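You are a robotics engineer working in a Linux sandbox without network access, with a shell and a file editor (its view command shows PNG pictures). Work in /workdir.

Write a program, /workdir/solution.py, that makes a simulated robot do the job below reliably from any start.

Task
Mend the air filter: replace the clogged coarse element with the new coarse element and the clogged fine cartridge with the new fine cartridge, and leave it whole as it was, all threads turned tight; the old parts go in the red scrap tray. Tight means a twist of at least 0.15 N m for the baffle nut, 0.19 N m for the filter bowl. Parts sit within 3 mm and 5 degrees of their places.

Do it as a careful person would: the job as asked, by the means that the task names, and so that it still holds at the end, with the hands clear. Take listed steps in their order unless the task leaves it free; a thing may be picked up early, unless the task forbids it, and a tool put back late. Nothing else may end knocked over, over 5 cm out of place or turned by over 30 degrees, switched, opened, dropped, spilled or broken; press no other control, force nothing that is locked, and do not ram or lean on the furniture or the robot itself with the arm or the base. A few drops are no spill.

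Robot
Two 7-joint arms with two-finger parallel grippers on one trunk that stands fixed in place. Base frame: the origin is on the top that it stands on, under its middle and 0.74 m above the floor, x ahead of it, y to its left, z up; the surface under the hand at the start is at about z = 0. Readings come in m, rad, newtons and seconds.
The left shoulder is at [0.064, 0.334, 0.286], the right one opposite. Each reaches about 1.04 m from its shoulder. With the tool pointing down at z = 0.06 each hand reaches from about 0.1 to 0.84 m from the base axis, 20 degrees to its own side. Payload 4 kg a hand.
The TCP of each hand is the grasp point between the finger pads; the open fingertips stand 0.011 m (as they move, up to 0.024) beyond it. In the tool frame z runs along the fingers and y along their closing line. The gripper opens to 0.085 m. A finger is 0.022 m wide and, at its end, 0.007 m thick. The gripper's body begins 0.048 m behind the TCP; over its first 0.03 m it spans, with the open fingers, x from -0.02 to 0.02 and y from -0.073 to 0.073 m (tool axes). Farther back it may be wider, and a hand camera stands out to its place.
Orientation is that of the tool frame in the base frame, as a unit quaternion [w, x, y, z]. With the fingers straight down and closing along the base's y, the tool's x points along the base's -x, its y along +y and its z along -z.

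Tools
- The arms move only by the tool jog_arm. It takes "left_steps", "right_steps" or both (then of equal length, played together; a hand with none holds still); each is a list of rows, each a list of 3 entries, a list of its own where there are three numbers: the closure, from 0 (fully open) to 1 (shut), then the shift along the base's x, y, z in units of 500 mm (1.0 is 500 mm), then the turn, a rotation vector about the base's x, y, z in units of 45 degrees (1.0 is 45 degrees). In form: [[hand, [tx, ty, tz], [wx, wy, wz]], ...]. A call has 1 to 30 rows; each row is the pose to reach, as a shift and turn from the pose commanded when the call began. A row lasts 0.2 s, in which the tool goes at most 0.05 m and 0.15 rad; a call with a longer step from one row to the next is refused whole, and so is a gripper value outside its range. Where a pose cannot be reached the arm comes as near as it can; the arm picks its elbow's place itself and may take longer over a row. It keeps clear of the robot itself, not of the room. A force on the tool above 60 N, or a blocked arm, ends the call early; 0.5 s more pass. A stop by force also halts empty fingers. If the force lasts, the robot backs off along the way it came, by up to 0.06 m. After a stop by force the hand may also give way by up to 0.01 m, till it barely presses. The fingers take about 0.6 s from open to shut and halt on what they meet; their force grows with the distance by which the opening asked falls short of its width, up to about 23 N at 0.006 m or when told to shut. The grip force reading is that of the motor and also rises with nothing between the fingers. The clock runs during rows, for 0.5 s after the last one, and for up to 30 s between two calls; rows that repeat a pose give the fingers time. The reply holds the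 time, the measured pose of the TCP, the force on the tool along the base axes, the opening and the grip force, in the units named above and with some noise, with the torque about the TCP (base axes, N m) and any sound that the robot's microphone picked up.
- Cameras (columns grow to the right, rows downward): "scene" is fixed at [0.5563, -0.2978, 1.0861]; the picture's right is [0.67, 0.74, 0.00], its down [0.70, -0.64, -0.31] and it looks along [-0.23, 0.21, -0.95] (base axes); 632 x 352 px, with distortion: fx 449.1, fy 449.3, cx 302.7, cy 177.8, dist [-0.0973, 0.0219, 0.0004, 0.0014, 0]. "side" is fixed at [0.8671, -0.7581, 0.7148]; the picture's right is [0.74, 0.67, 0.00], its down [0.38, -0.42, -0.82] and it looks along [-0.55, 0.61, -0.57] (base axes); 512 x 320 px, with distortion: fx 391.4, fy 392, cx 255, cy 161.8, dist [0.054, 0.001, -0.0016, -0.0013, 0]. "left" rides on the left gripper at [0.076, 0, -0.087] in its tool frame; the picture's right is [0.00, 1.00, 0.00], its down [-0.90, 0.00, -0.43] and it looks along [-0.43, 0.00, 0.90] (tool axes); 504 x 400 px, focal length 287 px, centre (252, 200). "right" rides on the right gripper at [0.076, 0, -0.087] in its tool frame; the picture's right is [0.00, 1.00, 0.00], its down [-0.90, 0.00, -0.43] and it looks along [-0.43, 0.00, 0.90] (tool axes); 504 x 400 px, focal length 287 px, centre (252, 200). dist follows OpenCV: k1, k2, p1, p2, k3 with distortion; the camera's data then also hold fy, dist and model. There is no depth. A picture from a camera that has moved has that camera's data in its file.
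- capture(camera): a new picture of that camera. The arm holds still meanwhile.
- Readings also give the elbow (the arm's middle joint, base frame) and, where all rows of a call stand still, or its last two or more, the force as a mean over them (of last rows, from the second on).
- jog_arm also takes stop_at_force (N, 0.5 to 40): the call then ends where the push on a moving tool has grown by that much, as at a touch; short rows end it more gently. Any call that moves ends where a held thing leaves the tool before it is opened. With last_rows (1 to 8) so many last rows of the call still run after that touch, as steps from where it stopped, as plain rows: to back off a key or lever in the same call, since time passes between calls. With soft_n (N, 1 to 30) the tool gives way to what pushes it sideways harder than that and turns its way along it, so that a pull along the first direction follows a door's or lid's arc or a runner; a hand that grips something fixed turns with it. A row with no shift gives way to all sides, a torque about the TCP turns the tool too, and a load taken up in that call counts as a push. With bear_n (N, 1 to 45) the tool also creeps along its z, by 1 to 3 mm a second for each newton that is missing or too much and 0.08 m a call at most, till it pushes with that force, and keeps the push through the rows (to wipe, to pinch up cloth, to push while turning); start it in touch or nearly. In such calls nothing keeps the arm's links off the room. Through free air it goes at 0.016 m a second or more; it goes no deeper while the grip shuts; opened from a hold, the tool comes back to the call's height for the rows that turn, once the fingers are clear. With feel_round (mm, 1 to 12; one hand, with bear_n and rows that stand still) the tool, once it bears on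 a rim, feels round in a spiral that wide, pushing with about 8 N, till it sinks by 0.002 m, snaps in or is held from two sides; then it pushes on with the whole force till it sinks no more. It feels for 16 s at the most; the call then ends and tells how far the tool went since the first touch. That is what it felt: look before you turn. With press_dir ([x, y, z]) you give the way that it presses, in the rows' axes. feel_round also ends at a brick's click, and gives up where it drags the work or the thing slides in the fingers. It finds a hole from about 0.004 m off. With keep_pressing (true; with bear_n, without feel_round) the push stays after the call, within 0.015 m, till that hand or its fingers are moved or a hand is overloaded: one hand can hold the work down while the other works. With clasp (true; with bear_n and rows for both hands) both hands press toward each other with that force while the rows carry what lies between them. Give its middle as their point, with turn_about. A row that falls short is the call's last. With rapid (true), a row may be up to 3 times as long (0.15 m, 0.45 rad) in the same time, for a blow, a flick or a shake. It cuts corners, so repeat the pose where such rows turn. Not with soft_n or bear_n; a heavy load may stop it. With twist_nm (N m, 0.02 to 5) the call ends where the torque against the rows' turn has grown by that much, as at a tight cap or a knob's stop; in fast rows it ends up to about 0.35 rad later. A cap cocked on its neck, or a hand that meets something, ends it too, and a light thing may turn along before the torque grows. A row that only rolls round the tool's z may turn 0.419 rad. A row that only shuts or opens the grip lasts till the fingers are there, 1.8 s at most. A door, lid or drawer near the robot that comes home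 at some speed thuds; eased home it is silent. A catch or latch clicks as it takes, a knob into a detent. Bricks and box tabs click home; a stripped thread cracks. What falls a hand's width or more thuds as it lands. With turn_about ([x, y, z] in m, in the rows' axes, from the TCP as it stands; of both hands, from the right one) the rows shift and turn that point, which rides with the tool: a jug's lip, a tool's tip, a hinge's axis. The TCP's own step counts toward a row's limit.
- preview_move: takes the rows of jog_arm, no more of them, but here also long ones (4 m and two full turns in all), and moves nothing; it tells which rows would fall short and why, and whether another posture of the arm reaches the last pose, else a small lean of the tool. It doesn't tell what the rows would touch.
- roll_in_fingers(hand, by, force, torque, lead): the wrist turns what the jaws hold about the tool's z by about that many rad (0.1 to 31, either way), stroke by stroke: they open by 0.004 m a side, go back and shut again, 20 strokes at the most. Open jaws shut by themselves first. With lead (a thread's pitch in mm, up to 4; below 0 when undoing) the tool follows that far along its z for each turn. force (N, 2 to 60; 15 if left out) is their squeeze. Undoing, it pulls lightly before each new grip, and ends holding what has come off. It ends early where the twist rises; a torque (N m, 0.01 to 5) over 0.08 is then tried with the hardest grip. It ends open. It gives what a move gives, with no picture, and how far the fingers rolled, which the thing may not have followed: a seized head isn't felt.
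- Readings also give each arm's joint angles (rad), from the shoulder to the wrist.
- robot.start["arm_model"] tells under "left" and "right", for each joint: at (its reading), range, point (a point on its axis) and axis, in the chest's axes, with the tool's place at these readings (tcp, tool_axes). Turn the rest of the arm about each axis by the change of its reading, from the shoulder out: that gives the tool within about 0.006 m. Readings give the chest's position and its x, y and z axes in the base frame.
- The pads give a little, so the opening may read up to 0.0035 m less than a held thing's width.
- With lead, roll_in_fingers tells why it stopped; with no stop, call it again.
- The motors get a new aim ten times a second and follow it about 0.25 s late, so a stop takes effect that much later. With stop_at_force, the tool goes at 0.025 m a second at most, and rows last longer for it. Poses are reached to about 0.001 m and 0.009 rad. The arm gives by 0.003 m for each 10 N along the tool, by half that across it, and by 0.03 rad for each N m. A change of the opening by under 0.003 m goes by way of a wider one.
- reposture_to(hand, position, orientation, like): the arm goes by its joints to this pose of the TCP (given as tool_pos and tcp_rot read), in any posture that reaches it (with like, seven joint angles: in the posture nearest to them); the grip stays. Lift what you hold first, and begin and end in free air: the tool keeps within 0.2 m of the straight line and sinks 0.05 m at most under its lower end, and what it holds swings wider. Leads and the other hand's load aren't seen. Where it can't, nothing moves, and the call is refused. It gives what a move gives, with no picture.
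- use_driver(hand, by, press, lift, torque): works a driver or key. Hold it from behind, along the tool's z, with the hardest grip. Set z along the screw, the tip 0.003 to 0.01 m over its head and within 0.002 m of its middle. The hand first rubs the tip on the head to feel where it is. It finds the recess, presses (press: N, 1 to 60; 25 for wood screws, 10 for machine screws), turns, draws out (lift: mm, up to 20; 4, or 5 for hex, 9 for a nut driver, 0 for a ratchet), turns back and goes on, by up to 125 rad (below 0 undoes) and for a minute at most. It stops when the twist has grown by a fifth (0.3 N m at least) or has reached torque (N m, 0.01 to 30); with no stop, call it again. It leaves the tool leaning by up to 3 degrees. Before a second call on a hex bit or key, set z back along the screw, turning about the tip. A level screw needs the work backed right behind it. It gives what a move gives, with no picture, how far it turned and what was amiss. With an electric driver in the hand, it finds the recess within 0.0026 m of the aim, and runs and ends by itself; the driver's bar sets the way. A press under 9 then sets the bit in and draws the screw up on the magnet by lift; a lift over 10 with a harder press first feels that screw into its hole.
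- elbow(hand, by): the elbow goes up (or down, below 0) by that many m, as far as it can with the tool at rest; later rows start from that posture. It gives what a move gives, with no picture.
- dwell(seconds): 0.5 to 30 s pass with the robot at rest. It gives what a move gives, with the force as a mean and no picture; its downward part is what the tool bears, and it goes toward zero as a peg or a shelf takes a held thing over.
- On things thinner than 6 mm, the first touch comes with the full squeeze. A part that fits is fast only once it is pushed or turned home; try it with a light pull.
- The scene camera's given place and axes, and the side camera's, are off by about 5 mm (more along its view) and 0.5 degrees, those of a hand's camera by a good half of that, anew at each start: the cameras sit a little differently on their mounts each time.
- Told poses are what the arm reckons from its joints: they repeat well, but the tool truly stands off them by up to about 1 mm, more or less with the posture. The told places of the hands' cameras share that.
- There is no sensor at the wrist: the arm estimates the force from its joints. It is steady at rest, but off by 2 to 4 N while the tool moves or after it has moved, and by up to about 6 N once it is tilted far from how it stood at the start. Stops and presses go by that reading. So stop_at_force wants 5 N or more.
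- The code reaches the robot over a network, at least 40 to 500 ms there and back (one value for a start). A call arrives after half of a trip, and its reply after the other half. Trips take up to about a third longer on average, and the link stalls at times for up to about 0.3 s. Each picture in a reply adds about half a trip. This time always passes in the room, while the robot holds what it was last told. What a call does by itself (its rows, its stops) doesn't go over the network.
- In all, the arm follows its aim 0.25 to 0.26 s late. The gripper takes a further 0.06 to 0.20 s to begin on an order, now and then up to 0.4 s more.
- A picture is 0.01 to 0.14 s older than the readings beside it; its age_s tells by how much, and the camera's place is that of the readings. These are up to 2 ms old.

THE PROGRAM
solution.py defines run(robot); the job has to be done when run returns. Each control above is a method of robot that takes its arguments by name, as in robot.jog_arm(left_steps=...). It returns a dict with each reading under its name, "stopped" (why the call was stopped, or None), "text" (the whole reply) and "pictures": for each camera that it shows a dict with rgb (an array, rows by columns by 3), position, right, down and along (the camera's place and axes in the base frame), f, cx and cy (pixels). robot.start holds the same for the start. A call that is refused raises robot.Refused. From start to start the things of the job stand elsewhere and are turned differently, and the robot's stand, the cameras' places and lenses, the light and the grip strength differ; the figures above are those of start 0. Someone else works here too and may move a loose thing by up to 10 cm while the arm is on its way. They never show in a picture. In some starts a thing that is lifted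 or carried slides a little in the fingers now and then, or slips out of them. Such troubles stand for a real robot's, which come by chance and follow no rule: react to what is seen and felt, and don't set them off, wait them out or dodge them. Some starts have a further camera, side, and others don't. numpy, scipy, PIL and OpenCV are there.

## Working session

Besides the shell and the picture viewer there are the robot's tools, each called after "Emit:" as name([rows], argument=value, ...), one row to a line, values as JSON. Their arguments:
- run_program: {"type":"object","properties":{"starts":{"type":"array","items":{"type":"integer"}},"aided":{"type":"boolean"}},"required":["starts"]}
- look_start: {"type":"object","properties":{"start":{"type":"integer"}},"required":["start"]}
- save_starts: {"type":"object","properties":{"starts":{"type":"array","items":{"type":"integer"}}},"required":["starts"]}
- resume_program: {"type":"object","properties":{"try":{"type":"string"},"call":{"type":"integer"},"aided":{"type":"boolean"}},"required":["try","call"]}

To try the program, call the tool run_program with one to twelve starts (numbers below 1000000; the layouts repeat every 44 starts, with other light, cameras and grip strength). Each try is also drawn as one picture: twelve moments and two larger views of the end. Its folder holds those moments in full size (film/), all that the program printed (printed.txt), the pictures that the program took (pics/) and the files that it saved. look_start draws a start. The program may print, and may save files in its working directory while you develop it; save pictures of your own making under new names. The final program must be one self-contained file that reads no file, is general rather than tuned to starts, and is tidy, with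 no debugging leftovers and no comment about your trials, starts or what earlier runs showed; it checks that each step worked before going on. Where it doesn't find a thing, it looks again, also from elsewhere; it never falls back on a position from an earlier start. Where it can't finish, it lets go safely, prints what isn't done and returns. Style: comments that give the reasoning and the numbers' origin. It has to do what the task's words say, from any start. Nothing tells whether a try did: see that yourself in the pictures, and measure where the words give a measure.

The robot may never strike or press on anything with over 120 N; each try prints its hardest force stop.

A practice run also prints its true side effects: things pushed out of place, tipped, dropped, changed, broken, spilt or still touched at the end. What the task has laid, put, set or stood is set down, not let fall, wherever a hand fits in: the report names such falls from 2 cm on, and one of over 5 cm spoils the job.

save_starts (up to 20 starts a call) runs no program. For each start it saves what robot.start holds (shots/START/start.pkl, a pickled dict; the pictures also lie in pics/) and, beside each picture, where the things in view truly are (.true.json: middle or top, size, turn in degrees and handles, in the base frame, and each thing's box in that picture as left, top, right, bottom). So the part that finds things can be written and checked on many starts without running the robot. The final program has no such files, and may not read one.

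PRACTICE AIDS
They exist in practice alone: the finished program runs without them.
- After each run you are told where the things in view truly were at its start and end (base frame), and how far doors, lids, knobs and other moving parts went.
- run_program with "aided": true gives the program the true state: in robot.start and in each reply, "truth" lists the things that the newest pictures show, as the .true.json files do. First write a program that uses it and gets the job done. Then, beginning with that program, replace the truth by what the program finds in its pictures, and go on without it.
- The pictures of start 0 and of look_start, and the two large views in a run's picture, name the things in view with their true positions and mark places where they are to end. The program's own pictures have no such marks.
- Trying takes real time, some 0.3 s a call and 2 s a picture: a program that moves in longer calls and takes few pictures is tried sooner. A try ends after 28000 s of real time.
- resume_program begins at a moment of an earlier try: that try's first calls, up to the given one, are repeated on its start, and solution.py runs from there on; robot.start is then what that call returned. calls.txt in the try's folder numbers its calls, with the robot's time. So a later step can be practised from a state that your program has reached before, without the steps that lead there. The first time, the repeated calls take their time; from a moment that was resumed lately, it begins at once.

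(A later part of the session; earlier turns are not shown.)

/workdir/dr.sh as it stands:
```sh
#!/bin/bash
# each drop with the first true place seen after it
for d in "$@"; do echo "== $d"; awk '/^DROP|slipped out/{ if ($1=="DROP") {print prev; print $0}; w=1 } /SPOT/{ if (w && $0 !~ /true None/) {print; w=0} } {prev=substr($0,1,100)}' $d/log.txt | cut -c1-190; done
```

```bash
cd /workdir; ./dr.sh runs/041*2245 runs/041*2246 runs/041*2263 runs/041*2273 runs/041*2260 | grep -v "^ *[0-9]* *[0-9.]* jog" | cut -c1-170
```

```text
== runs/041_start2245
DROP fine filter's bowl [ 0.039 -0.159  0.119]
   SPOT fine filter's bowl left False False true ([0.057, -0.157, 0.047], 0) err False
DROP fine filter's bowl [ 0.164 -0.137  0.201]
   SPOT fine filter's bowl left [-0.015 -0.19   0.026] [0.97 0.24 0.  ] true ([-0.018, -0.189, 0.025], 92) err [ 3. -1.  0.]
DROP fine filter's bowl [ 0.118 -0.152  0.171]
   SPOT fine filter's bowl left [ 0.063 -0.15   0.026] [-1.   -0.04  0.  ] true ([0.064, -0.149, 0.025], 92) err [-1. -1.  0.]
DROP fine filter's bowl [ 0.106 -0.147  0.18 ]
   SPOT fine filter's bowl left False False true ([0.122, -0.129, -0.715], 92) err False
== runs/041_start2246
DROP coarse filter's bowl [0.119 0.132 0.173]
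   SPOT coarse filter's bowl right [0.102 0.124 0.03 ] [-0.95  0.31  0.  ] true ([0.106, 0.127, 0.027], 99) err [-4. -3.  3.]
DROP coarse filter's bowl [0.2   0.081 0.197]
DROP coarse filter's bowl [0.2   0.082 0.197]
   SPOT coarse filter's bowl right [0.037 0.159 0.047] [0. 0. 1.] true ([0.039, 0.16, 0.047], 0) err [-2. -1.  0.]
DROP coarse filter's bowl [0.097 0.139 0.159]
   SPOT coarse filter's bowl right [0.13  0.167 0.026] [0.98 0.21 0.  ] true ([0.129, 0.171, 0.025], 92) err [ 1. -4.  0.]
DROP coarse filter's bowl [0.04 0.16 0.12]
   SPOT coarse filter's bowl right [0.04  0.158 0.047] [0. 0. 1.] true ([0.042, 0.16, 0.047], 0) err [-2. -2.  0.]
DROP coarse filter's bowl [0.2   0.082 0.197]
== runs/041_start2263
DROP fine filter's bowl [0.203 0.06  0.172]
   SPOT fine filter's bowl left [0.201 0.064 0.047] [0. 0. 1.] true ([0.202, 0.061, 0.047], 0) err [-1.  3.  0.]
DROP fine filter's bowl [ 0.218 -0.118  0.231]
   SPOT fine filter's bowl left [ 0.325 -0.176  0.026] [0.27 0.96 0.  ] true ([0.326, -0.178, 0.025], 92) err [-1.  2.  0.]
DROP fine filter's bowl [0.202 0.058 0.158]
   SPOT fine filter's bowl left [0.145 0.086 0.026] [-0.86  0.51  0.  ] true ([0.146, 0.085, 0.025], 92) err [-1.  1.  0.]
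DROP fine filter's bowl [0.206 0.035 0.215]
   SPOT fine filter's bowl left [0.219 0.011 0.047] [0. 0. 1.] true ([0.219, 0.011, 0.047], 0) err [-0.  0.  0.]
DROP fine filter's bowl [ 0.206 -0.206  0.257]
   SPOT fine filter's bowl left False False true ([0.2, -0.222, 0.113], 0) err False
== runs/041_start2273
DROP coarse filter's bowl [ 0.34  -0.143  0.181]
   SPOT coarse filter's bowl right [ 0.346 -0.234  0.026] [-0.01 -1.    0.  ] true ([0.35, -0.235, 0.025], 92) err [-4.  1.  0.]
DROP coarse filter's bowl [ 0.341 -0.149  0.181]
   SPOT coarse filter's bowl right False False true ([0.187, -0.903, -0.715], 92) err False
== runs/041_start2260
DROP coarse filter's bowl [ 0.305 -0.137  0.123]
   SPOT coarse filter's bowl left [ 0.313 -0.133  0.047] [0. 0. 1.] true ([0.312, -0.131, 0.047], 0) err [ 1. -2.  0.]
DROP coarse filter's bowl [ 0.256 -0.178  0.148]
   SPOT coarse filter's bowl left False False true ([0.271, -0.159, 0.047], 0) err False
DROP coarse filter's bowl [ 0.32  -0.12   0.119]
   SPOT coarse filter's bowl left [ 0.314 -0.136  0.047] [0. 0. 1.] true ([0.31, -0.136, 0.047], 0) err [ 4. -0.  0.]
DROP coarse filter's bowl [ 0.308 -0.133  0.125]
   SPOT coarse filter's bowl left [ 0.318 -0.215  0.026] [ 0.44 -0.9   0.  ] true ([0.31, -0.217, 0.025], 92) err [8. 2. 0.]
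DROP coarse filter's bowl [ 0.256 -0.177  0.151]
   SPOT coarse filter's bowl left [ 0.238 -0.193  0.047] [0. 0. 1.] true ([0.234, -0.194, 0.047], 0) err [4. 1. 0.]
DROP coarse filter's bowl [ 0.32 -0.12  0.12]
   SPOT coarse filter's bowl left [ 0.323 -0.121  0.047] [0. 0. 1.] true ([0.32, -0.12, 0.047], 0) err [ 3. -1.  0.]
```

```bash
cd /workdir && awk '$1>=175 && $1<=262 || /SPOT|SETBACK|DROP/' runs/041_start2260/log.txt | awk '/^175 /{p=1} p' | grep -v capture | cut -c1-165 | head -110
```

```text
175  452.3 jog_arm<drive<go<travel cpu2 l p(0.0596 -0.0695 0.2997) y0.52 tl0.002 o0.0496 F(0 -2 1) T-0.13 q3 -0.70 q7 0.85 n20
   SPOT coarse filter's bowl left False False true ([0.234, -0.194, 0.047], 0) err False
   SPOT coarse filter's bowl scene False False true ([0.234, -0.194, 0.047], 0) err False
   SPOT coarse filter's bowl side False False true ([0.234, -0.194, 0.047], 0) err False
179  462.5 drive<go<make_way<travel cpu2 l:repo p(0.3568 0.0332 0.4399) y2.36 tl0.004 o0.0496 F(-2 -1 1) T-0.06 q3 -0.05 q7 -0.01
180  463.4 jog_arm<glide<drive<go l p(0.3564 0.0329 0.4398) y2.36 tl0.004 o0.0496 F(-2 -2 2) T-0.14 q3 -0.05 q7 -0.02 n1
181  468.1 jog_arm<drive<go<travel r p(0.2502 -0.5207 0.2998) y1.31 tl0.002 o0.0853 F(-1 1 -1) T0.13 q3 -0.54 q7 -0.98 n19
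   SPOT coarse filter's bowl right [ 0.232 -0.151  0.026] [0.04 1.   0.  ] true ([0.234, -0.194, 0.047], 0) err [ -2.  43. -22.]
183  472.9 drive<go<make_way<travel cpu2 r:repo p(-0.1506 -0.6938 0.3401) y-0.56 tl0.000 o0.0853 F(-1 0 -0) T0.02 q3 0.11 q7 -1.57
184  473.9 jog_arm<glide<drive<go r p(-0.1504 -0.6938 0.3401) y-0.56 tl0.002 o0.0853 F(-1 0 -0) T-0.01 q3 0.11 q7 -1.57 n1
185  477.0 drive<go<travel<visit l:repo p(0.2602 -0.1234 0.1596) y1.57 tl0.003 o0.0496 F(-1 0 3) T0.08 q3 -0.04 q7 0.39
186  477.9 jog_arm<glide<drive<go l p(0.2602 -0.1235 0.1601) y1.57 tl0.002 o0.0496 F(-1 1 2) T0.02 q3 -0.04 q7 0.39 n1
   SPOT coarse filter's bowl left False False true ([0.234, -0.194, 0.047], 0) err False
   SPOT coarse filter's bowl right False False true ([0.234, -0.194, 0.047], 0) err False
188  485.6 jog_arm<drive<go<travel cpu2 l p(0.0679 -0.0741 0.2961) y-0.43 tl0.006 o0.0496 F(2 -2 1) T-0.03 q3 -0.56 q7 1.87 n21
189  486.5 jog_arm<drive<go<travel l p(0.0601 -0.0690 0.3007) y-0.52 tl0.006 o0.0496 F(3 -0 1) T-0.10 q3 -0.59 q7 1.93 n1
   SPOT coarse filter's bowl left False False true ([0.234, -0.194, 0.047], 0) err False
   SPOT coarse filter's bowl scene False False true ([0.234, -0.194, 0.047], 0) err False
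   SPOT coarse filter's bowl side False False true ([0.234, -0.194, 0.047], 0) err False
SETBACK the left arm has no free way to [-0.22  0.05  0.3 ]
193 REFUSED reposture_to it found no way there; nothing moved
SETBACK reposture_to was refused: it found no way there; nothing moved
194  497.7 drive<go<make_way<travel cpu4 l:repo p(0.3575 0.0333 0.4407) y0.76 tl0.003 o0.0496 F(0 -1 1) T-0.08 q3 -0.06 q7 1.59
195  498.6 jog_arm<glide<drive<go l p(0.3558 0.0327 0.4397) y0.76 tl0.004 o0.0496 F(2 -1 1) T0.00 q3 -0.06 q7 1.58 n1
196  503.4 jog_arm<drive<go<travel r p(0.3296 -0.3300 0.2991) y1.05 tl0.008 o0.0853 F(-0 -1 1) T0.03 q3 -0.84 q7 -1.99 n20
   SPOT coarse filter's bowl right False False true ([0.234, -0.194, 0.047], 0) err False
198  507.1 drive<go<make_way<travel cpu2 l:repo p(0.4236 0.1206 0.4398) y1.02 tl0.003 o0.0496 F(-3 -1 2) T-0.03 q3 0.04 q7 1.61
199  508.0 jog_arm<glide<drive<go l p(0.4231 0.1196 0.4401) y1.02 tl0.000 o0.0496 F(-2 0 2) T-0.03 q3 0.04 q7 1.61 n1
200  511.4 drive<go<travel<visit r:repo p(0.1710 -0.2483 0.3867) y1.47 tl0.204 o0.0853 F(-0 1 1) T-0.02 q3 -0.47 q7 -2.10
201  519.0 drive<go<travel<visit r:repo p(-0.1895 -0.2271 0.2997) y-2.49 tl0.004 o0.0853 F(-1 2 1) T0.08 q3 -0.12 q7 -2.08
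202  519.9 jog_arm<glide<drive<go r p(-0.1895 -0.2267 0.2998) y-2.49 tl0.004 o0.0853 F(-1 1 0) T0.11 q3 -0.12 q7 -2.07 n1
   SPOT coarse filter's bowl right False False true ([0.234, -0.194, 0.047], 0) err False
   SPOT coarse filter's bowl scene False False true ([0.234, -0.194, 0.047], 0) err False
   SPOT coarse filter's bowl side False False true ([0.234, -0.194, 0.047], 0) err False
206  531.9 jog_arm<drive<go<travel cpu3 r p(0.3712 -0.3682 0.3106) y2.25 tl0.006 o0.0853 F(-1 2 -0) T0.11 q3 1.29 q7 -1.45 n21
207  536.2 jog_arm<drive<go<travel r p(0.0610 -0.7297 0.3000) y1.57 tl0.002 o0.0853 F(-0 1 0) T0.18 q3 1.29 q7 -0.92 n14
208  537.9 jog_arm<glide<drive<go r p(0.0587 -0.7302 0.3002) y1.57 tl0.002 o0.0853 F(0 1 0) T0.20 q3 1.29 q7 -0.91 n1
   SPOT coarse filter's bowl right False False true ([0.234, -0.194, 0.047], 0) err False
210  545.6 drive<go<travel<visit cpu2 l:repo p(0.0593 -0.0704 0.2999) y1.57 tl0.003 o0.0496 F(0 -1 3) T-0.12 q3 0.00 q7 0.01
211  546.6 jog_arm<glide<drive<go l p(0.0605 -0.0696 0.2997) y1.58 tl0.003 o0.0496 F(-1 -1 3) T-0.19 q3 0.00 q7 0.00 n1
   SPOT coarse filter's bowl left False False true ([0.234, -0.194, 0.047], 0) err False
   SPOT coarse filter's bowl scene False False true ([0.234, -0.194, 0.047], 0) err False
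   SPOT coarse filter's bowl side False False true ([0.234, -0.194, 0.047], 0) err False
215  556.3 drive<go<make_way<travel cpu2 l:repo p(0.3571 0.0334 0.3398) y2.36 tl0.003 o0.0496 F(-3 -2 2) T-0.02 q3 -0.02 q7 -0.00
216  557.2 jog_arm<glide<drive<go l p(0.3561 0.0324 0.3398) y2.36 tl0.000 o0.0496 F(-1 -1 2) T-0.10 q3 -0.02 q7 -0.01 n1
217  564.1 drive<go<travel<visit r:repo p(-0.0286 -0.4553 0.5510) y2.28 tl1.203 o0.0853 F(-2 1 1) T-0.11 q3 0.12 q7 -0.29 STOP stopped (right hand): the arm was bloc
SETBACK stopped (right hand): the arm was blocked (upper arm on something outside); the commanded pose is now the measured one
218  570.5 drive<go<travel<visit r:repo p(-0.0819 -0.2094 0.4699) y-2.22 tl0.426 o0.0853 F(-1 0 -0) T0.25 q3 -0.02 q7 -1.45
219  573.5 drive<go<travel<visit r:repo p(-0.3098 -0.1772 0.2994) y-2.49 tl0.002 o0.0853 F(-0 0 0) T0.31 q3 -0.07 q7 -2.11
220  574.4 jog_arm<glide<drive<go r p(-0.3097 -0.1773 0.3006) y-2.49 tl0.003 o0.0853 F(0 0 -0) T0.18 q3 -0.07 q7 -2.11 n1
   SPOT coarse filter's bowl right False False true ([0.234, -0.194, 0.047], 0) err False
222  578.5 jog_arm<drive<go<make_way r p(-0.0810 -0.1885 0.4408) y-2.39 tl0.000 o0.0853 F(-2 2 1) T-0.01 q3 0.09 q7 -1.65 n8
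223  580.5 drive<go<travel<visit l:repo p(0.2694 -0.1780 0.2997) y1.96 tl0.004 o0.0496 F(1 0 2) T-0.11 q3 -0.02 q7 -0.01
224  581.4 jog_arm<glide<drive<go l p(0.2715 -0.1778 0.3002) y1.96 tl0.000 o0.0496 F(0 0 2) T0.00 q3 -0.03 q7 -0.01 n1
225  582.3 jog_arm<glide<drive<go l p(0.2696 -0.1782 0.2999) y1.96 tl0.000 o0.0496 F(1 -0 3) T0.00 q3 -0.03 q7 -0.01 n1
   SPOT coarse filter's bowl left False False true ([0.234, -0.194, 0.047], 0) err False
   SPOT coarse filter's bowl scene False False true ([0.234, -0.194, 0.047], 0) err False
   SPOT coarse filter's bowl side [ 0.238 -0.232  0.03 ] [-0.98  0.22  0.  ] true ([0.234, -0.194, 0.047], 0) err [  4. -38. -16.]
229  590.1 jog_arm<drive<go<make_way cpu3 r p(-0.0821 -0.1883 0.4404) y-2.39 tl0.004 o0.0853 F(-2 2 1) T0.03 q3 0.09 q7 -1.65 n1
230  591.7 jog_arm<drive<go<travel l p(0.2372 -0.1919 0.1608) y1.57 tl0.004 o0.0496 F(-3 -2 1) T-0.18 q3 -0.13 q7 0.26 n4
   SPOT coarse filter's bowl left False False true ([0.234, -0.194, 0.047], 0) err False
   SPOT coarse filter's bowl side False False true ([0.234, -0.194, 0.047], 0) err False
232  600.8 jog_arm<drive<go<make_way cpu4 l p(0.2711 -0.0435 0.4290) y-2.68 tl0.007 o0.0496 F(0 -2 -0) T-0.14 q3 0.35 q7 -1.43 n21
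233  601.8 jog_arm<drive<go<make_way l p(0.2688 -0.0344 0.4391) y-2.58 tl0.004 o0.0496 F(-1 -2 2) T-0.13 q3 0.36 q7 -1.52 n1
SETBACK the right arm has no free way to [0.27 0.18 0.3 ]
234  604.7 drive<go<make_way<travel l:repo p(0.4237 0.1198 0.4400) y-2.06 tl0.004 o0.0496 F(-2 -1 3) T0.00 q3 0.01 q7 -1.60
235  605.7 jog_arm<glide<drive<go l p(0.4235 0.1193 0.4397) y-2.06 tl0.004 o0.0496 F(-2 -1 3) T-0.05 q3 0.01 q7 -1.60 n1
SETBACK the right arm has no free way to [0.06 0.22 0.3 ]
236  610.7 jog_arm<drive<go<travel r p(0.4998 -0.1926 0.3740) y3.10 tl0.041 o0.0853 F(0 2 -0) T0.08 q3 1.22 q7 0.07 n21
237  613.4 jog_arm<drive<go<travel r p(0.5683 -0.5405 0.2996) y2.75 tl0.004 o0.0853 F(0 1 0) T0.06 q3 1.09 q7 0.43 n10
   SPOT coarse filter's bowl right False False true ([0.234, -0.194, 0.047], 0) err False
239  621.7 drive<go<travel<visit cpu3 r:repo p(0.3076 -0.1499 0.3180) y-1.00 tl0.400 o0.0853 F(-0 1 -1) T0.08 q3 0.35 q7 1.82
240  624.7 drive<go<travel<visit r:repo p(0.0594 0.0698 0.3004) y0.52 tl0.004 o0.0853 F(-1 -0 -1) T0.10 q3 -0.06 q7 2.08
241  625.6 jog_arm<glide<drive<go r p(0.0601 0.0703 0.3001) y0.52 tl0.004 o0.0853 F(-2 -0 -0) T0.12 q3 -0.06 q7 2.09 n1
SETBACK the coarse filter's bowl is nowhere to be seen
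   SPOT coarse filter's bowl right False False true ([0.234, -0.194, 0.047], 0) err False
   SPOT coarse filter's bowl scene [ 0.221 -0.197  0.026] [0.8 0.6 0. ] true ([0.234, -0.194, 0.047], 0) err [-13.  -3. -22.]
244  634.6 jog_arm<drive<go<travel cpu2 r p(0.2215 -0.2377 0.1593) y-1.57 tl0.007 o0.0853 F(-2 1 0) T0.16 q3 0.40 q7 1.03 n21
   SPOT coarse filter's bowl right [ 0.235 -0.193  0.047] [0. 0. 1.] true ([0.234, -0.194, 0.047], 0) err [1. 1. 0.]
246  637.0 jog_arm<open<approach<fetch l p(0.4234 0.1196 0.4397) y-2.06 tl0.004 o0.0728 F(-1 -2 1) T-0.12 q3 0.01 q7 -1.60 n1
247  645.2 drive<go<make_way<travel r:repo p(-0.0489 -0.7363 0.3402) y2.90 tl0.003 o0.0853 F(-1 0 -0) T0.15 q3 0.04 q7 1.61
248  646.1 jog_arm<glide<drive<go r p(-0.0483 -0.7356 0.3398) y2.91 tl0.003 o0.0853 F(-1 -0 -0) T0.11 q3 0.04 q7 1.61 n1
249  649.8 drive<go<travel<approach l:repo p(0.2346 -0.1933 0.1349) y2.55 tl0.002 o0.0728 F(2 1 3) T-0.05 q3 -0.03 q7 -0.68
250  650.7 jog_arm<glide<drive<go l p(0.2359 -0.1937 0.1349) y2.55 tl0.002 o0.0728 F(0 1 3) T-0.03 q3 -0.03 q7 -0.67 n1
   SPOT coarse filter's bowl left [ 0.234 -0.195  0.047] [0. 0. 1.] true ([0.234, -0.194, 0.047], 0) err [ 0. -1.  0.]
252  652.8 jog_arm<drive<go<travel l p(0.2341 -0.1953 0.1349) y2.55 tl0.002 o0.0728 F(-0 0 3) T-0.01 q3 -0.03 q7 -0.68 n1
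253  656.7 jog_arm<feel_to<descend<grasp l p(0.2341 -0.1952 0.0536) y2.55 tl0.002 o0.0728 F(1 0 2) T-0.20 q3 -0.01 q7 -0.67 n3
254  658.7 jog_arm<shut<grasp<fetch l p(0.2346 -0.1956 0.0540) y2.55 tl0.000 o0.0484 F(1 1 2) T-0.17 q3 -0.01 q7 -0.67 n1
255  663.1 jog_arm<regrip<grasp<fetch l p(0.2348 -0.1957 0.0552) y-2.15 tl0.006 o0.0488 F(2 0 4) T-0.06 q3 0.40 q7 -1.95 n11
256  664.5 jog_arm<glide<grasp<fetch l p(0.2344 -0.1960 0.1143) y-2.16 tl0.004 o0.0488 F(-2 -0 1) T0.00 q3 0.42 q7 -1.98 n3
257  665.9 drive<go<travel<carry l:repo p(0.2337 -0.1960 0.1748) y-2.16 tl0.004 o0.0488 F(-0 0 -2) T-0.07 q3 0.44 q7 -2.01
258  667.9 drive<go<travel<carry l:repo p(0.1498 -0.2319 0.1968) y-2.16 tl0.004 o0.0488 F(2 -1 2) T-0.11 q3 0.01 q7 -2.38
259  668.8 jog_arm<glide<drive<go l p(0.1500 -0.2317 0.1969) y-2.15 tl0.004 o0.0488 F(0 -1 1) T-0.05 q3 0.02 q7 -2.39 n1
260  672.0 jog_arm<drive<go<travel l p(0.3197 -0.1202 0.1202) y-3.14 tl0.004 o0.0488 F(-2 -1 1) T-0.03 q3 -0.22 q7 -1.18 n11
262  674.8 jog_arm<drive<go<travel l p(0.3197 -0.1201 0.1201) y-3.14 tl0.003 o0.0000 F(-2 -1 2) T-0.02 q3 -0.22 q7 -1.18 n4
DROP coarse filter's bowl [ 0.32 -0.12  0.12]
SETBACK the coarse filter's bowl slipped out of the fingers
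   SPOT coarse filter's bowl left [ 0.323 -0.121  0.047] [0. 0. 1.] true ([0.32, -0.12, 0.047], 0) err [ 3. -1.  0.]
   SPOT coarse filter's bowl left [ 0.323 -0.118  0.047] [0. 0. 1.] true ([0.32, -0.12, 0.047], 0) err [3. 2. 0.]
   SPOT coarse filter's bowl left [ 0.319 -0.121  0.047] [0. 0. 1.] true ([0.32, -0.12, 0.047], 0) err [-1. -1.  0.]
```

```bash
cd /workdir && ls && wc -l src/*.py && ls runs | tail -20
```

```text
build.sh
cam.py
cases.txt
core.py
ctx.sh
dev_bowl.py
dev_collect.py
dev_drop.py
dev_flip.py
dev_log.py
dev_plug.py
dev_prev.py
dev_res.py
dr.sh
ds.py
ed.py
f1.txt
f2.txt
fuzz.py
fuzz1.txt
fz
good_029.py
lay.py
lib0.py
mastv.py
mastv2.py
mock.py
mock1.txt
mock2.txt
mos.py
ov.py
ov2.py
pic.py
pics
roll.py
rollv.py
rp.py
runs
rv.py
sh.sh
shots
solution.py
src
src_v1
src_v2
src_v3
start0
stat.py
t1.py
t2.py
t_bowl.py
t_box.py
t_cls.py
t_col.py
t_crop.py
t_det.py
t_head.py
t_map.py
t_np.py
t_one.py
t_p.py
t_part.py
t_pl.py
t_pl2.py
t_route.py
t_scene.py
t_show.py
t_sv.py
t_un.py
t_way.py
t_wide.py
v
vis.py
   301 src/a_head.py
   355 src/b_vision.py
   344 src/c_motion.py
   538 src/d_room.py
   681 src/e_job.py
  2219 total
033_start2219
033_start2220
033_start2224
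034_start2219
035_start2224
036_start2211
037_start2224
038_start2224
039_start2219
040_start2215
041_start2244
041_start2245
041_start2246
041_start2248
041_start2250
041_start2260
041_start2262
041_start2263
041_start2273
041_start2276
```

```bash
cd /workdir && cat src/a_head.py
```

```text
"""Service a two-stage air filter with a two-armed robot.

The fixed cameras give a rough map of the bench, a hand camera refines each place just before the
hand goes there, and touch gives the last millimetre. All lengths are in metres, all angles in
radians. The sizes of parts, furniture and robot were measured in pictures and by touch.
"""
import itertools
from contextlib import suppress
from dataclasses import dataclass, field, replace

import cv2
import numpy as np
from scipy.sparse.csgraph import dijkstra
from scipy.spatial.transform import Rotation

UP = np.array([0.0, 0.0, 1.0])
TURN = 2 * np.pi
FULL_OPENING = 0.085
MOST_SLIDE = 0.014  # a load that touches down this much early may just have slid in the fingers
PINCH = 0.017       # a part that is hard to get at is held this far past the TCP, by the pads' ends
HOVER = 0.135       # with the TCP this high the fingers clear any loose part, wherever it has gone

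PLATE = np.array([0.125, 0.055, 0.005])     # half length, half width, thickness
STATION_OFFSET = 0.052                      # from the plate's middle to either filter
HOUSING_TOP = 0.062
TRAY = np.array([0.085, 0.065, 0.035])      # half length, half width, height
TRAY_FLOOR = 0.004
BIN = np.array([0.075, 0.118, 0.125])       # the yellow parts bin, likewise
CAMERA = np.array([0.076, 0, -0.087])       # a hand camera's place in the tool frame
LEAFLET = np.array([0.21, 0.153, 0.265])    # half width, how far its face leans back, height


@dataclass(frozen=True)
class Kind:
    """What a kind of part is like. All are round, so a foot point and an axis give their pose."""
    radius: float
    height: float
    width: float            # the opening that the fingers read when they hold it
    grip: float             # the TCP's height above its foot when it is held
    seat: float             # its foot's height when it is fitted
    shape: tuple            # the cylinders that a camera sees: (radius, from, to)
    reversible: bool        # whether its ends are alike
    pitch: float = 0.0      # of its thread, if it has one
    travel: float = 0.0     # from where the thread takes to where it is home
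    twists: tuple = ()      # tightening torques in N m: the one aimed at, then ones that will do


# The fingertips reach 0.023 m past the TCP. The grips keep them above the bench for the flat nut,
# above the neck for the inserts and above the collar for a bowl. Of the clear bowls only the collar
# and the drain plug show. The twists are twice what the job asks, then a fifth more than it asks.
BOWL = Kind(0.0255, 0.094, 0.0485, 0.054, HOUSING_TOP, ((0.0255, 0, 0.018), (0.007, 0.079, 0.087)),
            False, 0.002, 0.004, (0.38, 0.3, 0.23))
PLUG_GRIP, PLUG_WIDTH = 0.0895, 0.0148      # pads this far from a bowl's foot just clear its dome
NUT = Kind(0.0155, 0.013, 0.0307, 0.0265, 0.096, ((0.0155, 0, 0.013),),
           True, 0.001, 0.006, (0.3, 0.24, 0.18))
ELEMENT = Kind(0.013, 0.034, 0.0257, 0.04, HOUSING_TOP, ((0.013, 0, 0.034),), True)
CARTRIDGE = Kind(0.014, 0.055, 0.028, 0.044, HOUSING_TOP, ((0.014, 0, 0.055),), False)


@dataclass(eq=False)
class Part:
    name: str
    kind: Kind
    colours: tuple              # the one that tells it apart, then any other that it has
    station: "Station"
    place: str                  # "filter", "bench", "hand", "tray" or "lost"
    foot: np.ndarray = None     # for a lost part, where it was last known to be
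    axis: np.ndarray = field(default_factory=UP.copy)
    rise: float = 0.0           # how far up its thread the turns so far should have brought it
    fallen: bool = False        # whether it has slipped from the fingers and not been held since
    crowded: bool = False       # whether its neighbours have to make room for the hand
    sure: bool = True           # whether it is known which of its ends is the foot
    misses: list = field(default_factory=list)      # places where it seemed to be, and was not

    @property
    def middle(self):
        return self.foot + self.axis * self.kind.height / 2

    @property
    def anchors(self):
        """The middles of the pieces of it that show."""
        return self.foot + np.outer(np.mean(np.array(self.kind.shape)[:, 1:], axis=1), self.axis)

    @property
    def upright(self):
        return self.axis[2] > 0.9

    @property
    def lying(self):
        return abs(self.axis[2]) < 0.5

    def span(self, pos, rot):
        """The opening at which the fingers hold it: end to end, by a bowl's plug, or across."""
        if abs(self.axis @ rot[:, 1]) > 0.7:
            return self.kind.height
        by_plug = self.lying and (pos + PINCH * rot[:, 2] - self.foot) @ self.axis > PLUG_GRIP - 0.01
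        return PLUG_WIDTH if by_plug else self.kind.width

    def hold(self, pos, rot):
        """Its foot and axis in the tool frame, once the pads have centred it and lined it up."""
        middle, axis = (self.middle - pos) @ rot * (1, 0, 1), self.axis @ rot
        axis = unit(axis * ((0, 1, 0) if abs(axis[1]) > 0.7 else (1, 0, 1)))
        return middle - axis * self.kind.height / 2, axis

    def turn_over(self):
        self.foot, self.axis = self.foot + self.axis * self.kind.height, -self.axis


@dataclass(eq=False)
class Station:
    """One of the two filters on the plate."""
    side: int                   # the end of the plate that it is on
    pin: tuple                  # radius and top of the stud or spigot in its middle
    centre: np.ndarray = None
    felt: bool = False          # whether the centre was found by touch, not only seen
    arm: "Arm" = None


class Setback(Exception):
    """A step did not work; the caller may try again in another way."""


# ------------------------------------------------------------------------------------ geometry

def rotation(vector):
    return Rotation.from_rotvec(vector).as_matrix()


def rotation_vector(matrix):
    return Rotation.from_matrix(matrix).as_rotvec()


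def spin(angle):
    """Rotation (or a stack of rotations) about the vertical."""
    return rotation(np.multiply.outer(angle, UP))


def hand_rotation(yaw, lean=0.0):
    """Fingers down, closing along a level line; a positive lean raises the camera's side."""
    return spin(yaw) @ np.diag([-1.0, 1.0, -1.0]) @ rotation(np.multiply.outer(lean, [0, 1.0, 0]))


def unit(vector):
    return vector / np.maximum(np.linalg.norm(vector, axis=-1, keepdims=True), 1e-9)


def frame_along(axis):
    """A right-handed frame whose z is the given axis."""
    side = unit(np.cross(UP if abs(axis[2]) < 0.9 else [1.0, 0, 0], axis))
    return np.stack([side, np.cross(axis, side), axis], axis=1)


def grid(*ranges):
    return np.array(list(itertools.product(*ranges)), float)


def at_height(point, height):
    return np.array([point[0], point[1], height])


def placed(poses, points):
    """Points given in a thing's own frame, for each of its poses (x, y, yaw) on the bench."""
    poses = np.atleast_2d(poses)
    shift = np.pad(poses[:, :2], ((0, 0), (0, 1)))
    return np.atleast_2d(points) @ spin(poses[:, 2]).transpose(0, 2, 1) + shift[:, None]


def rectangle(half_x, half_y, height, count=12):
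    along = np.linspace(-1, 1, count)
    rim = np.vstack([grid(along, (-1, 1)), grid((-1, 1), along[1:-1])])
    return np.column_stack([rim * [half_x, half_y], np.full(len(rim), height)])


def climb(score, start, step, halvings=4):
    """Pattern search for the best score near start. Returns the score and where it is."""
    best, step = np.array(start, float), np.array(step, float)
    moves = grid(*[(0, -1, 1) if size else (0,) for size in step])
    for _ in range(halvings + 1):
        for _ in range(12):
            scores = score(best + moves * step)
            choice = np.argmax(scores)
            best += moves[choice] * step
            if choice == 0:
                break
        step /= 2
    return scores[choice], best


class Chain:
    """One arm's kinematics, for many postures at once."""

    def __init__(self, start, side):
        model = start["arm_model"][side]
        chest, origin = np.array(start["chest axes"]).T, np.array(start["chest position"])
        self.zero = np.array(model["at"])
        self.low, self.high = np.array(model["range"]).T
        self.points = np.array(model["point"]) @ chest.T + origin
        self.axes = unit(np.array(model["axis"]) @ chest.T)
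        self.tcp = chest @ model["tcp"] + origin
        self.rot = rotation(rotation_vector(chest @ np.array(model["tool_axes"]).T))
        self.skews = [np.cross(np.eye(3), axis) for axis in self.axes]

    def forward(self, joints):
        """The TCP, the tool's axes, and each joint's point and axis."""
        change = (np.atleast_2d(joints) - self.zero)[:, :, None, None]
        rot, shift = np.tile(np.eye(3), (len(change), 1, 1)), np.zeros((len(change), 3))
        points, axes = [], []
        for k, skew in enumerate(self.skews):
            points.append(rot @ self.points[k] + shift)
            axes.append(rot @ self.axes[k])
            rot = rot @ (np.eye(3) + np.sin(change[:, k]) * skew
                         + (1 - np.cos(change[:, k])) * (skew @ skew))
            shift = points[-1] - rot @ self.points[k]
        return rot @ self.tcp + shift, rot @ self.rot, np.stack(points, 1), np.stack(axes, 1)

    def inverse(self, pos, rot, near=None):
        """Joint angles for tool poses, NaN where there are none.

        The third joint, which swings the elbow, is held: at zero (elbow up) or as in near.
        """
        pos, rot = np.reshape(pos, (-1, 3)), np.reshape(rot, (-1, 3, 3))
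        count = max(len(pos), len(rot))
        pos, rot = np.broadcast_to(pos, (count, 3)), np.broadcast_to(rot, (count, 3, 3))
        if near is None:
            joints = np.tile([0, 0.6, 0, 1.8, 0, 0.74, 0], (count, 1))
            out = pos - 0.3 * rot[:, :, 2] - self.points[0]
            joints[:, 0] = np.arctan2(out[:, 1], out[:, 0]) * np.sign(self.axes[0, 2])
            twist = self.forward(joints)[1].transpose(0, 2, 1) @ rot
            sense = np.sign(self.axes[6] @ self.rot[:, 2])
            joints[:, 6] = sense * np.arctan2(twist[:, 1, 0] - twist[:, 0, 1],
                                              twist[:, 0, 0] + twist[:, 1, 1])
        else:
            joints = np.array(np.broadcast_to(near, (count, 7)))
        for _ in range(25):
            tcp, tool, points, axes = self.forward(joints)
            error = np.hstack([pos - tcp, 0.3 * rotation_vector(rot @ tool.transpose(0, 2, 1))])
            if np.abs(error).max() < 1e-4:
                break
            slopes = np.concatenate([np.cross(axes, tcp[:, None] - points), 0.3 * axes], axis=2)
            slopes[:, 2] = 0
            step = np.linalg.solve(slopes @ slopes.transpose(0, 2, 1) + 1e-4 * np.eye(7),
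                                   slopes @ error[..., None])[..., 0]
            joints += step / np.maximum(1, 2 * np.abs(step).max(axis=1, keepdims=True))
        if near is None:
            joints = (joints + np.pi) % TURN - np.pi
        joints[np.abs(error).max(axis=1) > 1e-3] = np.nan
        return joints

    def usable(self, joints, slack=1.0):
        """Whether postures keep off the joints' ends.

        The wrist's roll gets the widest berth: near its end the arm swings the elbow out instead.
        """
        berth = slack * np.array([0.15, 0.1, 0, 0.03, 0.9, 0.1, 0.6])
        stretch = slack * np.array([0, 0, 0, 0.2, 0, 0, 0])
        return ((joints > self.low + berth + stretch) & (joints < self.high - berth)).all(axis=-1)


def hand_balls(opening):
    """The hand as balls (x, y, z, radius) in the tool frame; the first twelve are the fingers."""
    tip = np.interp(opening, [0.03, 0.05, 0.07, 0.085], [0.023, 0.0205, 0.016, 0.011])
    knuckle = np.interp(opening, [0, 0.085], [0.032, 0.075])
    sides = (-1, 1)
    balls = [(x * 0.006, y * (opening / 2 + 0.0065), tip - back, 0.0065)
             for back in (0.006, 0.018, 0.030) for x in sides for y in sides]
    balls += [(x * 0.007, y * (reach - 0.014), z, 0.014) for x in sides for y in sides
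              for reach, z in ((knuckle, -0.028), (knuckle / 2 + 0.036, -0.052), (0.068, -0.076))]
    balls += [(0, y * 0.02, -0.068, 0.022) for y in sides]                          # palm
    balls += [(0, 0, z, 0.04) for z in (-0.115, -0.15, -0.19, -0.23, -0.27)]        # body
    balls += [(0.08, 0, -0.095, 0.023), (0.05, 0, -0.1, 0.02), (-0.04, 0, -0.097, 0.023)]  # camera
    balls += [(0.056, y, -0.15, 0.026) for y in (-0.025, 0, 0.025)]                 # wrist camera
    return np.array(balls)


def link_balls(points):
    """Centres and radii of balls along the upper arm and the forearm."""
    share = np.linspace(0, 1, 8)[:, None]
    upper = points[:, None, 1] + share[1:] * (points[:, None, 3] - points[:, None, 1])
    fore = points[:, None, 3] + share[1:] * (points[:, None, 5] - points[:, None, 3])
    return np.concatenate([upper, fore], axis=1), np.repeat([0.06, 0.055], 7)


def arm_balls(chain, joints, on_hand):
    """Centres (for each posture) and radii of the balls on the hand, then those of the links."""
    tcp, rot, points, _ = chain.forward(joints)
    centres, radii = link_balls(points)
    hand = on_hand[:, :3] @ rot.transpose(0, 2, 1) + tcp[:, None]
    return np.concatenate([hand, centres], axis=1), np.concatenate([on_hand[:, 3], radii])


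# The robot's mast as rods (one end, the other end, radius): its foot, neck, pole, head and bracket.
MAST = [((0, 0, 0), (0, 0, 0.035), 0.053), ((0, 0, 0.035), (0, 0, 0.075), 0.04),
        ((0, 0, 0.11), (-0.155, 0, 0.74), 0.027), ((-0.15, 0, 0.78), (-0.12, 0, 0.86), 0.055),
        *[((-0.1, y, 0.1), (0.062, y, 0.1), 0.016) for y in (-0.016, 0, 0.016)]]


def column(chain):
    """An arm's column and shoulder, as rods."""
    shoulder = at_height(chain.points[0], chain.points[1, 2])
    return [(at_height(shoulder, 0), shoulder, 0.049), (shoulder - 0.05 * UP, shoulder, 0.064)]
```

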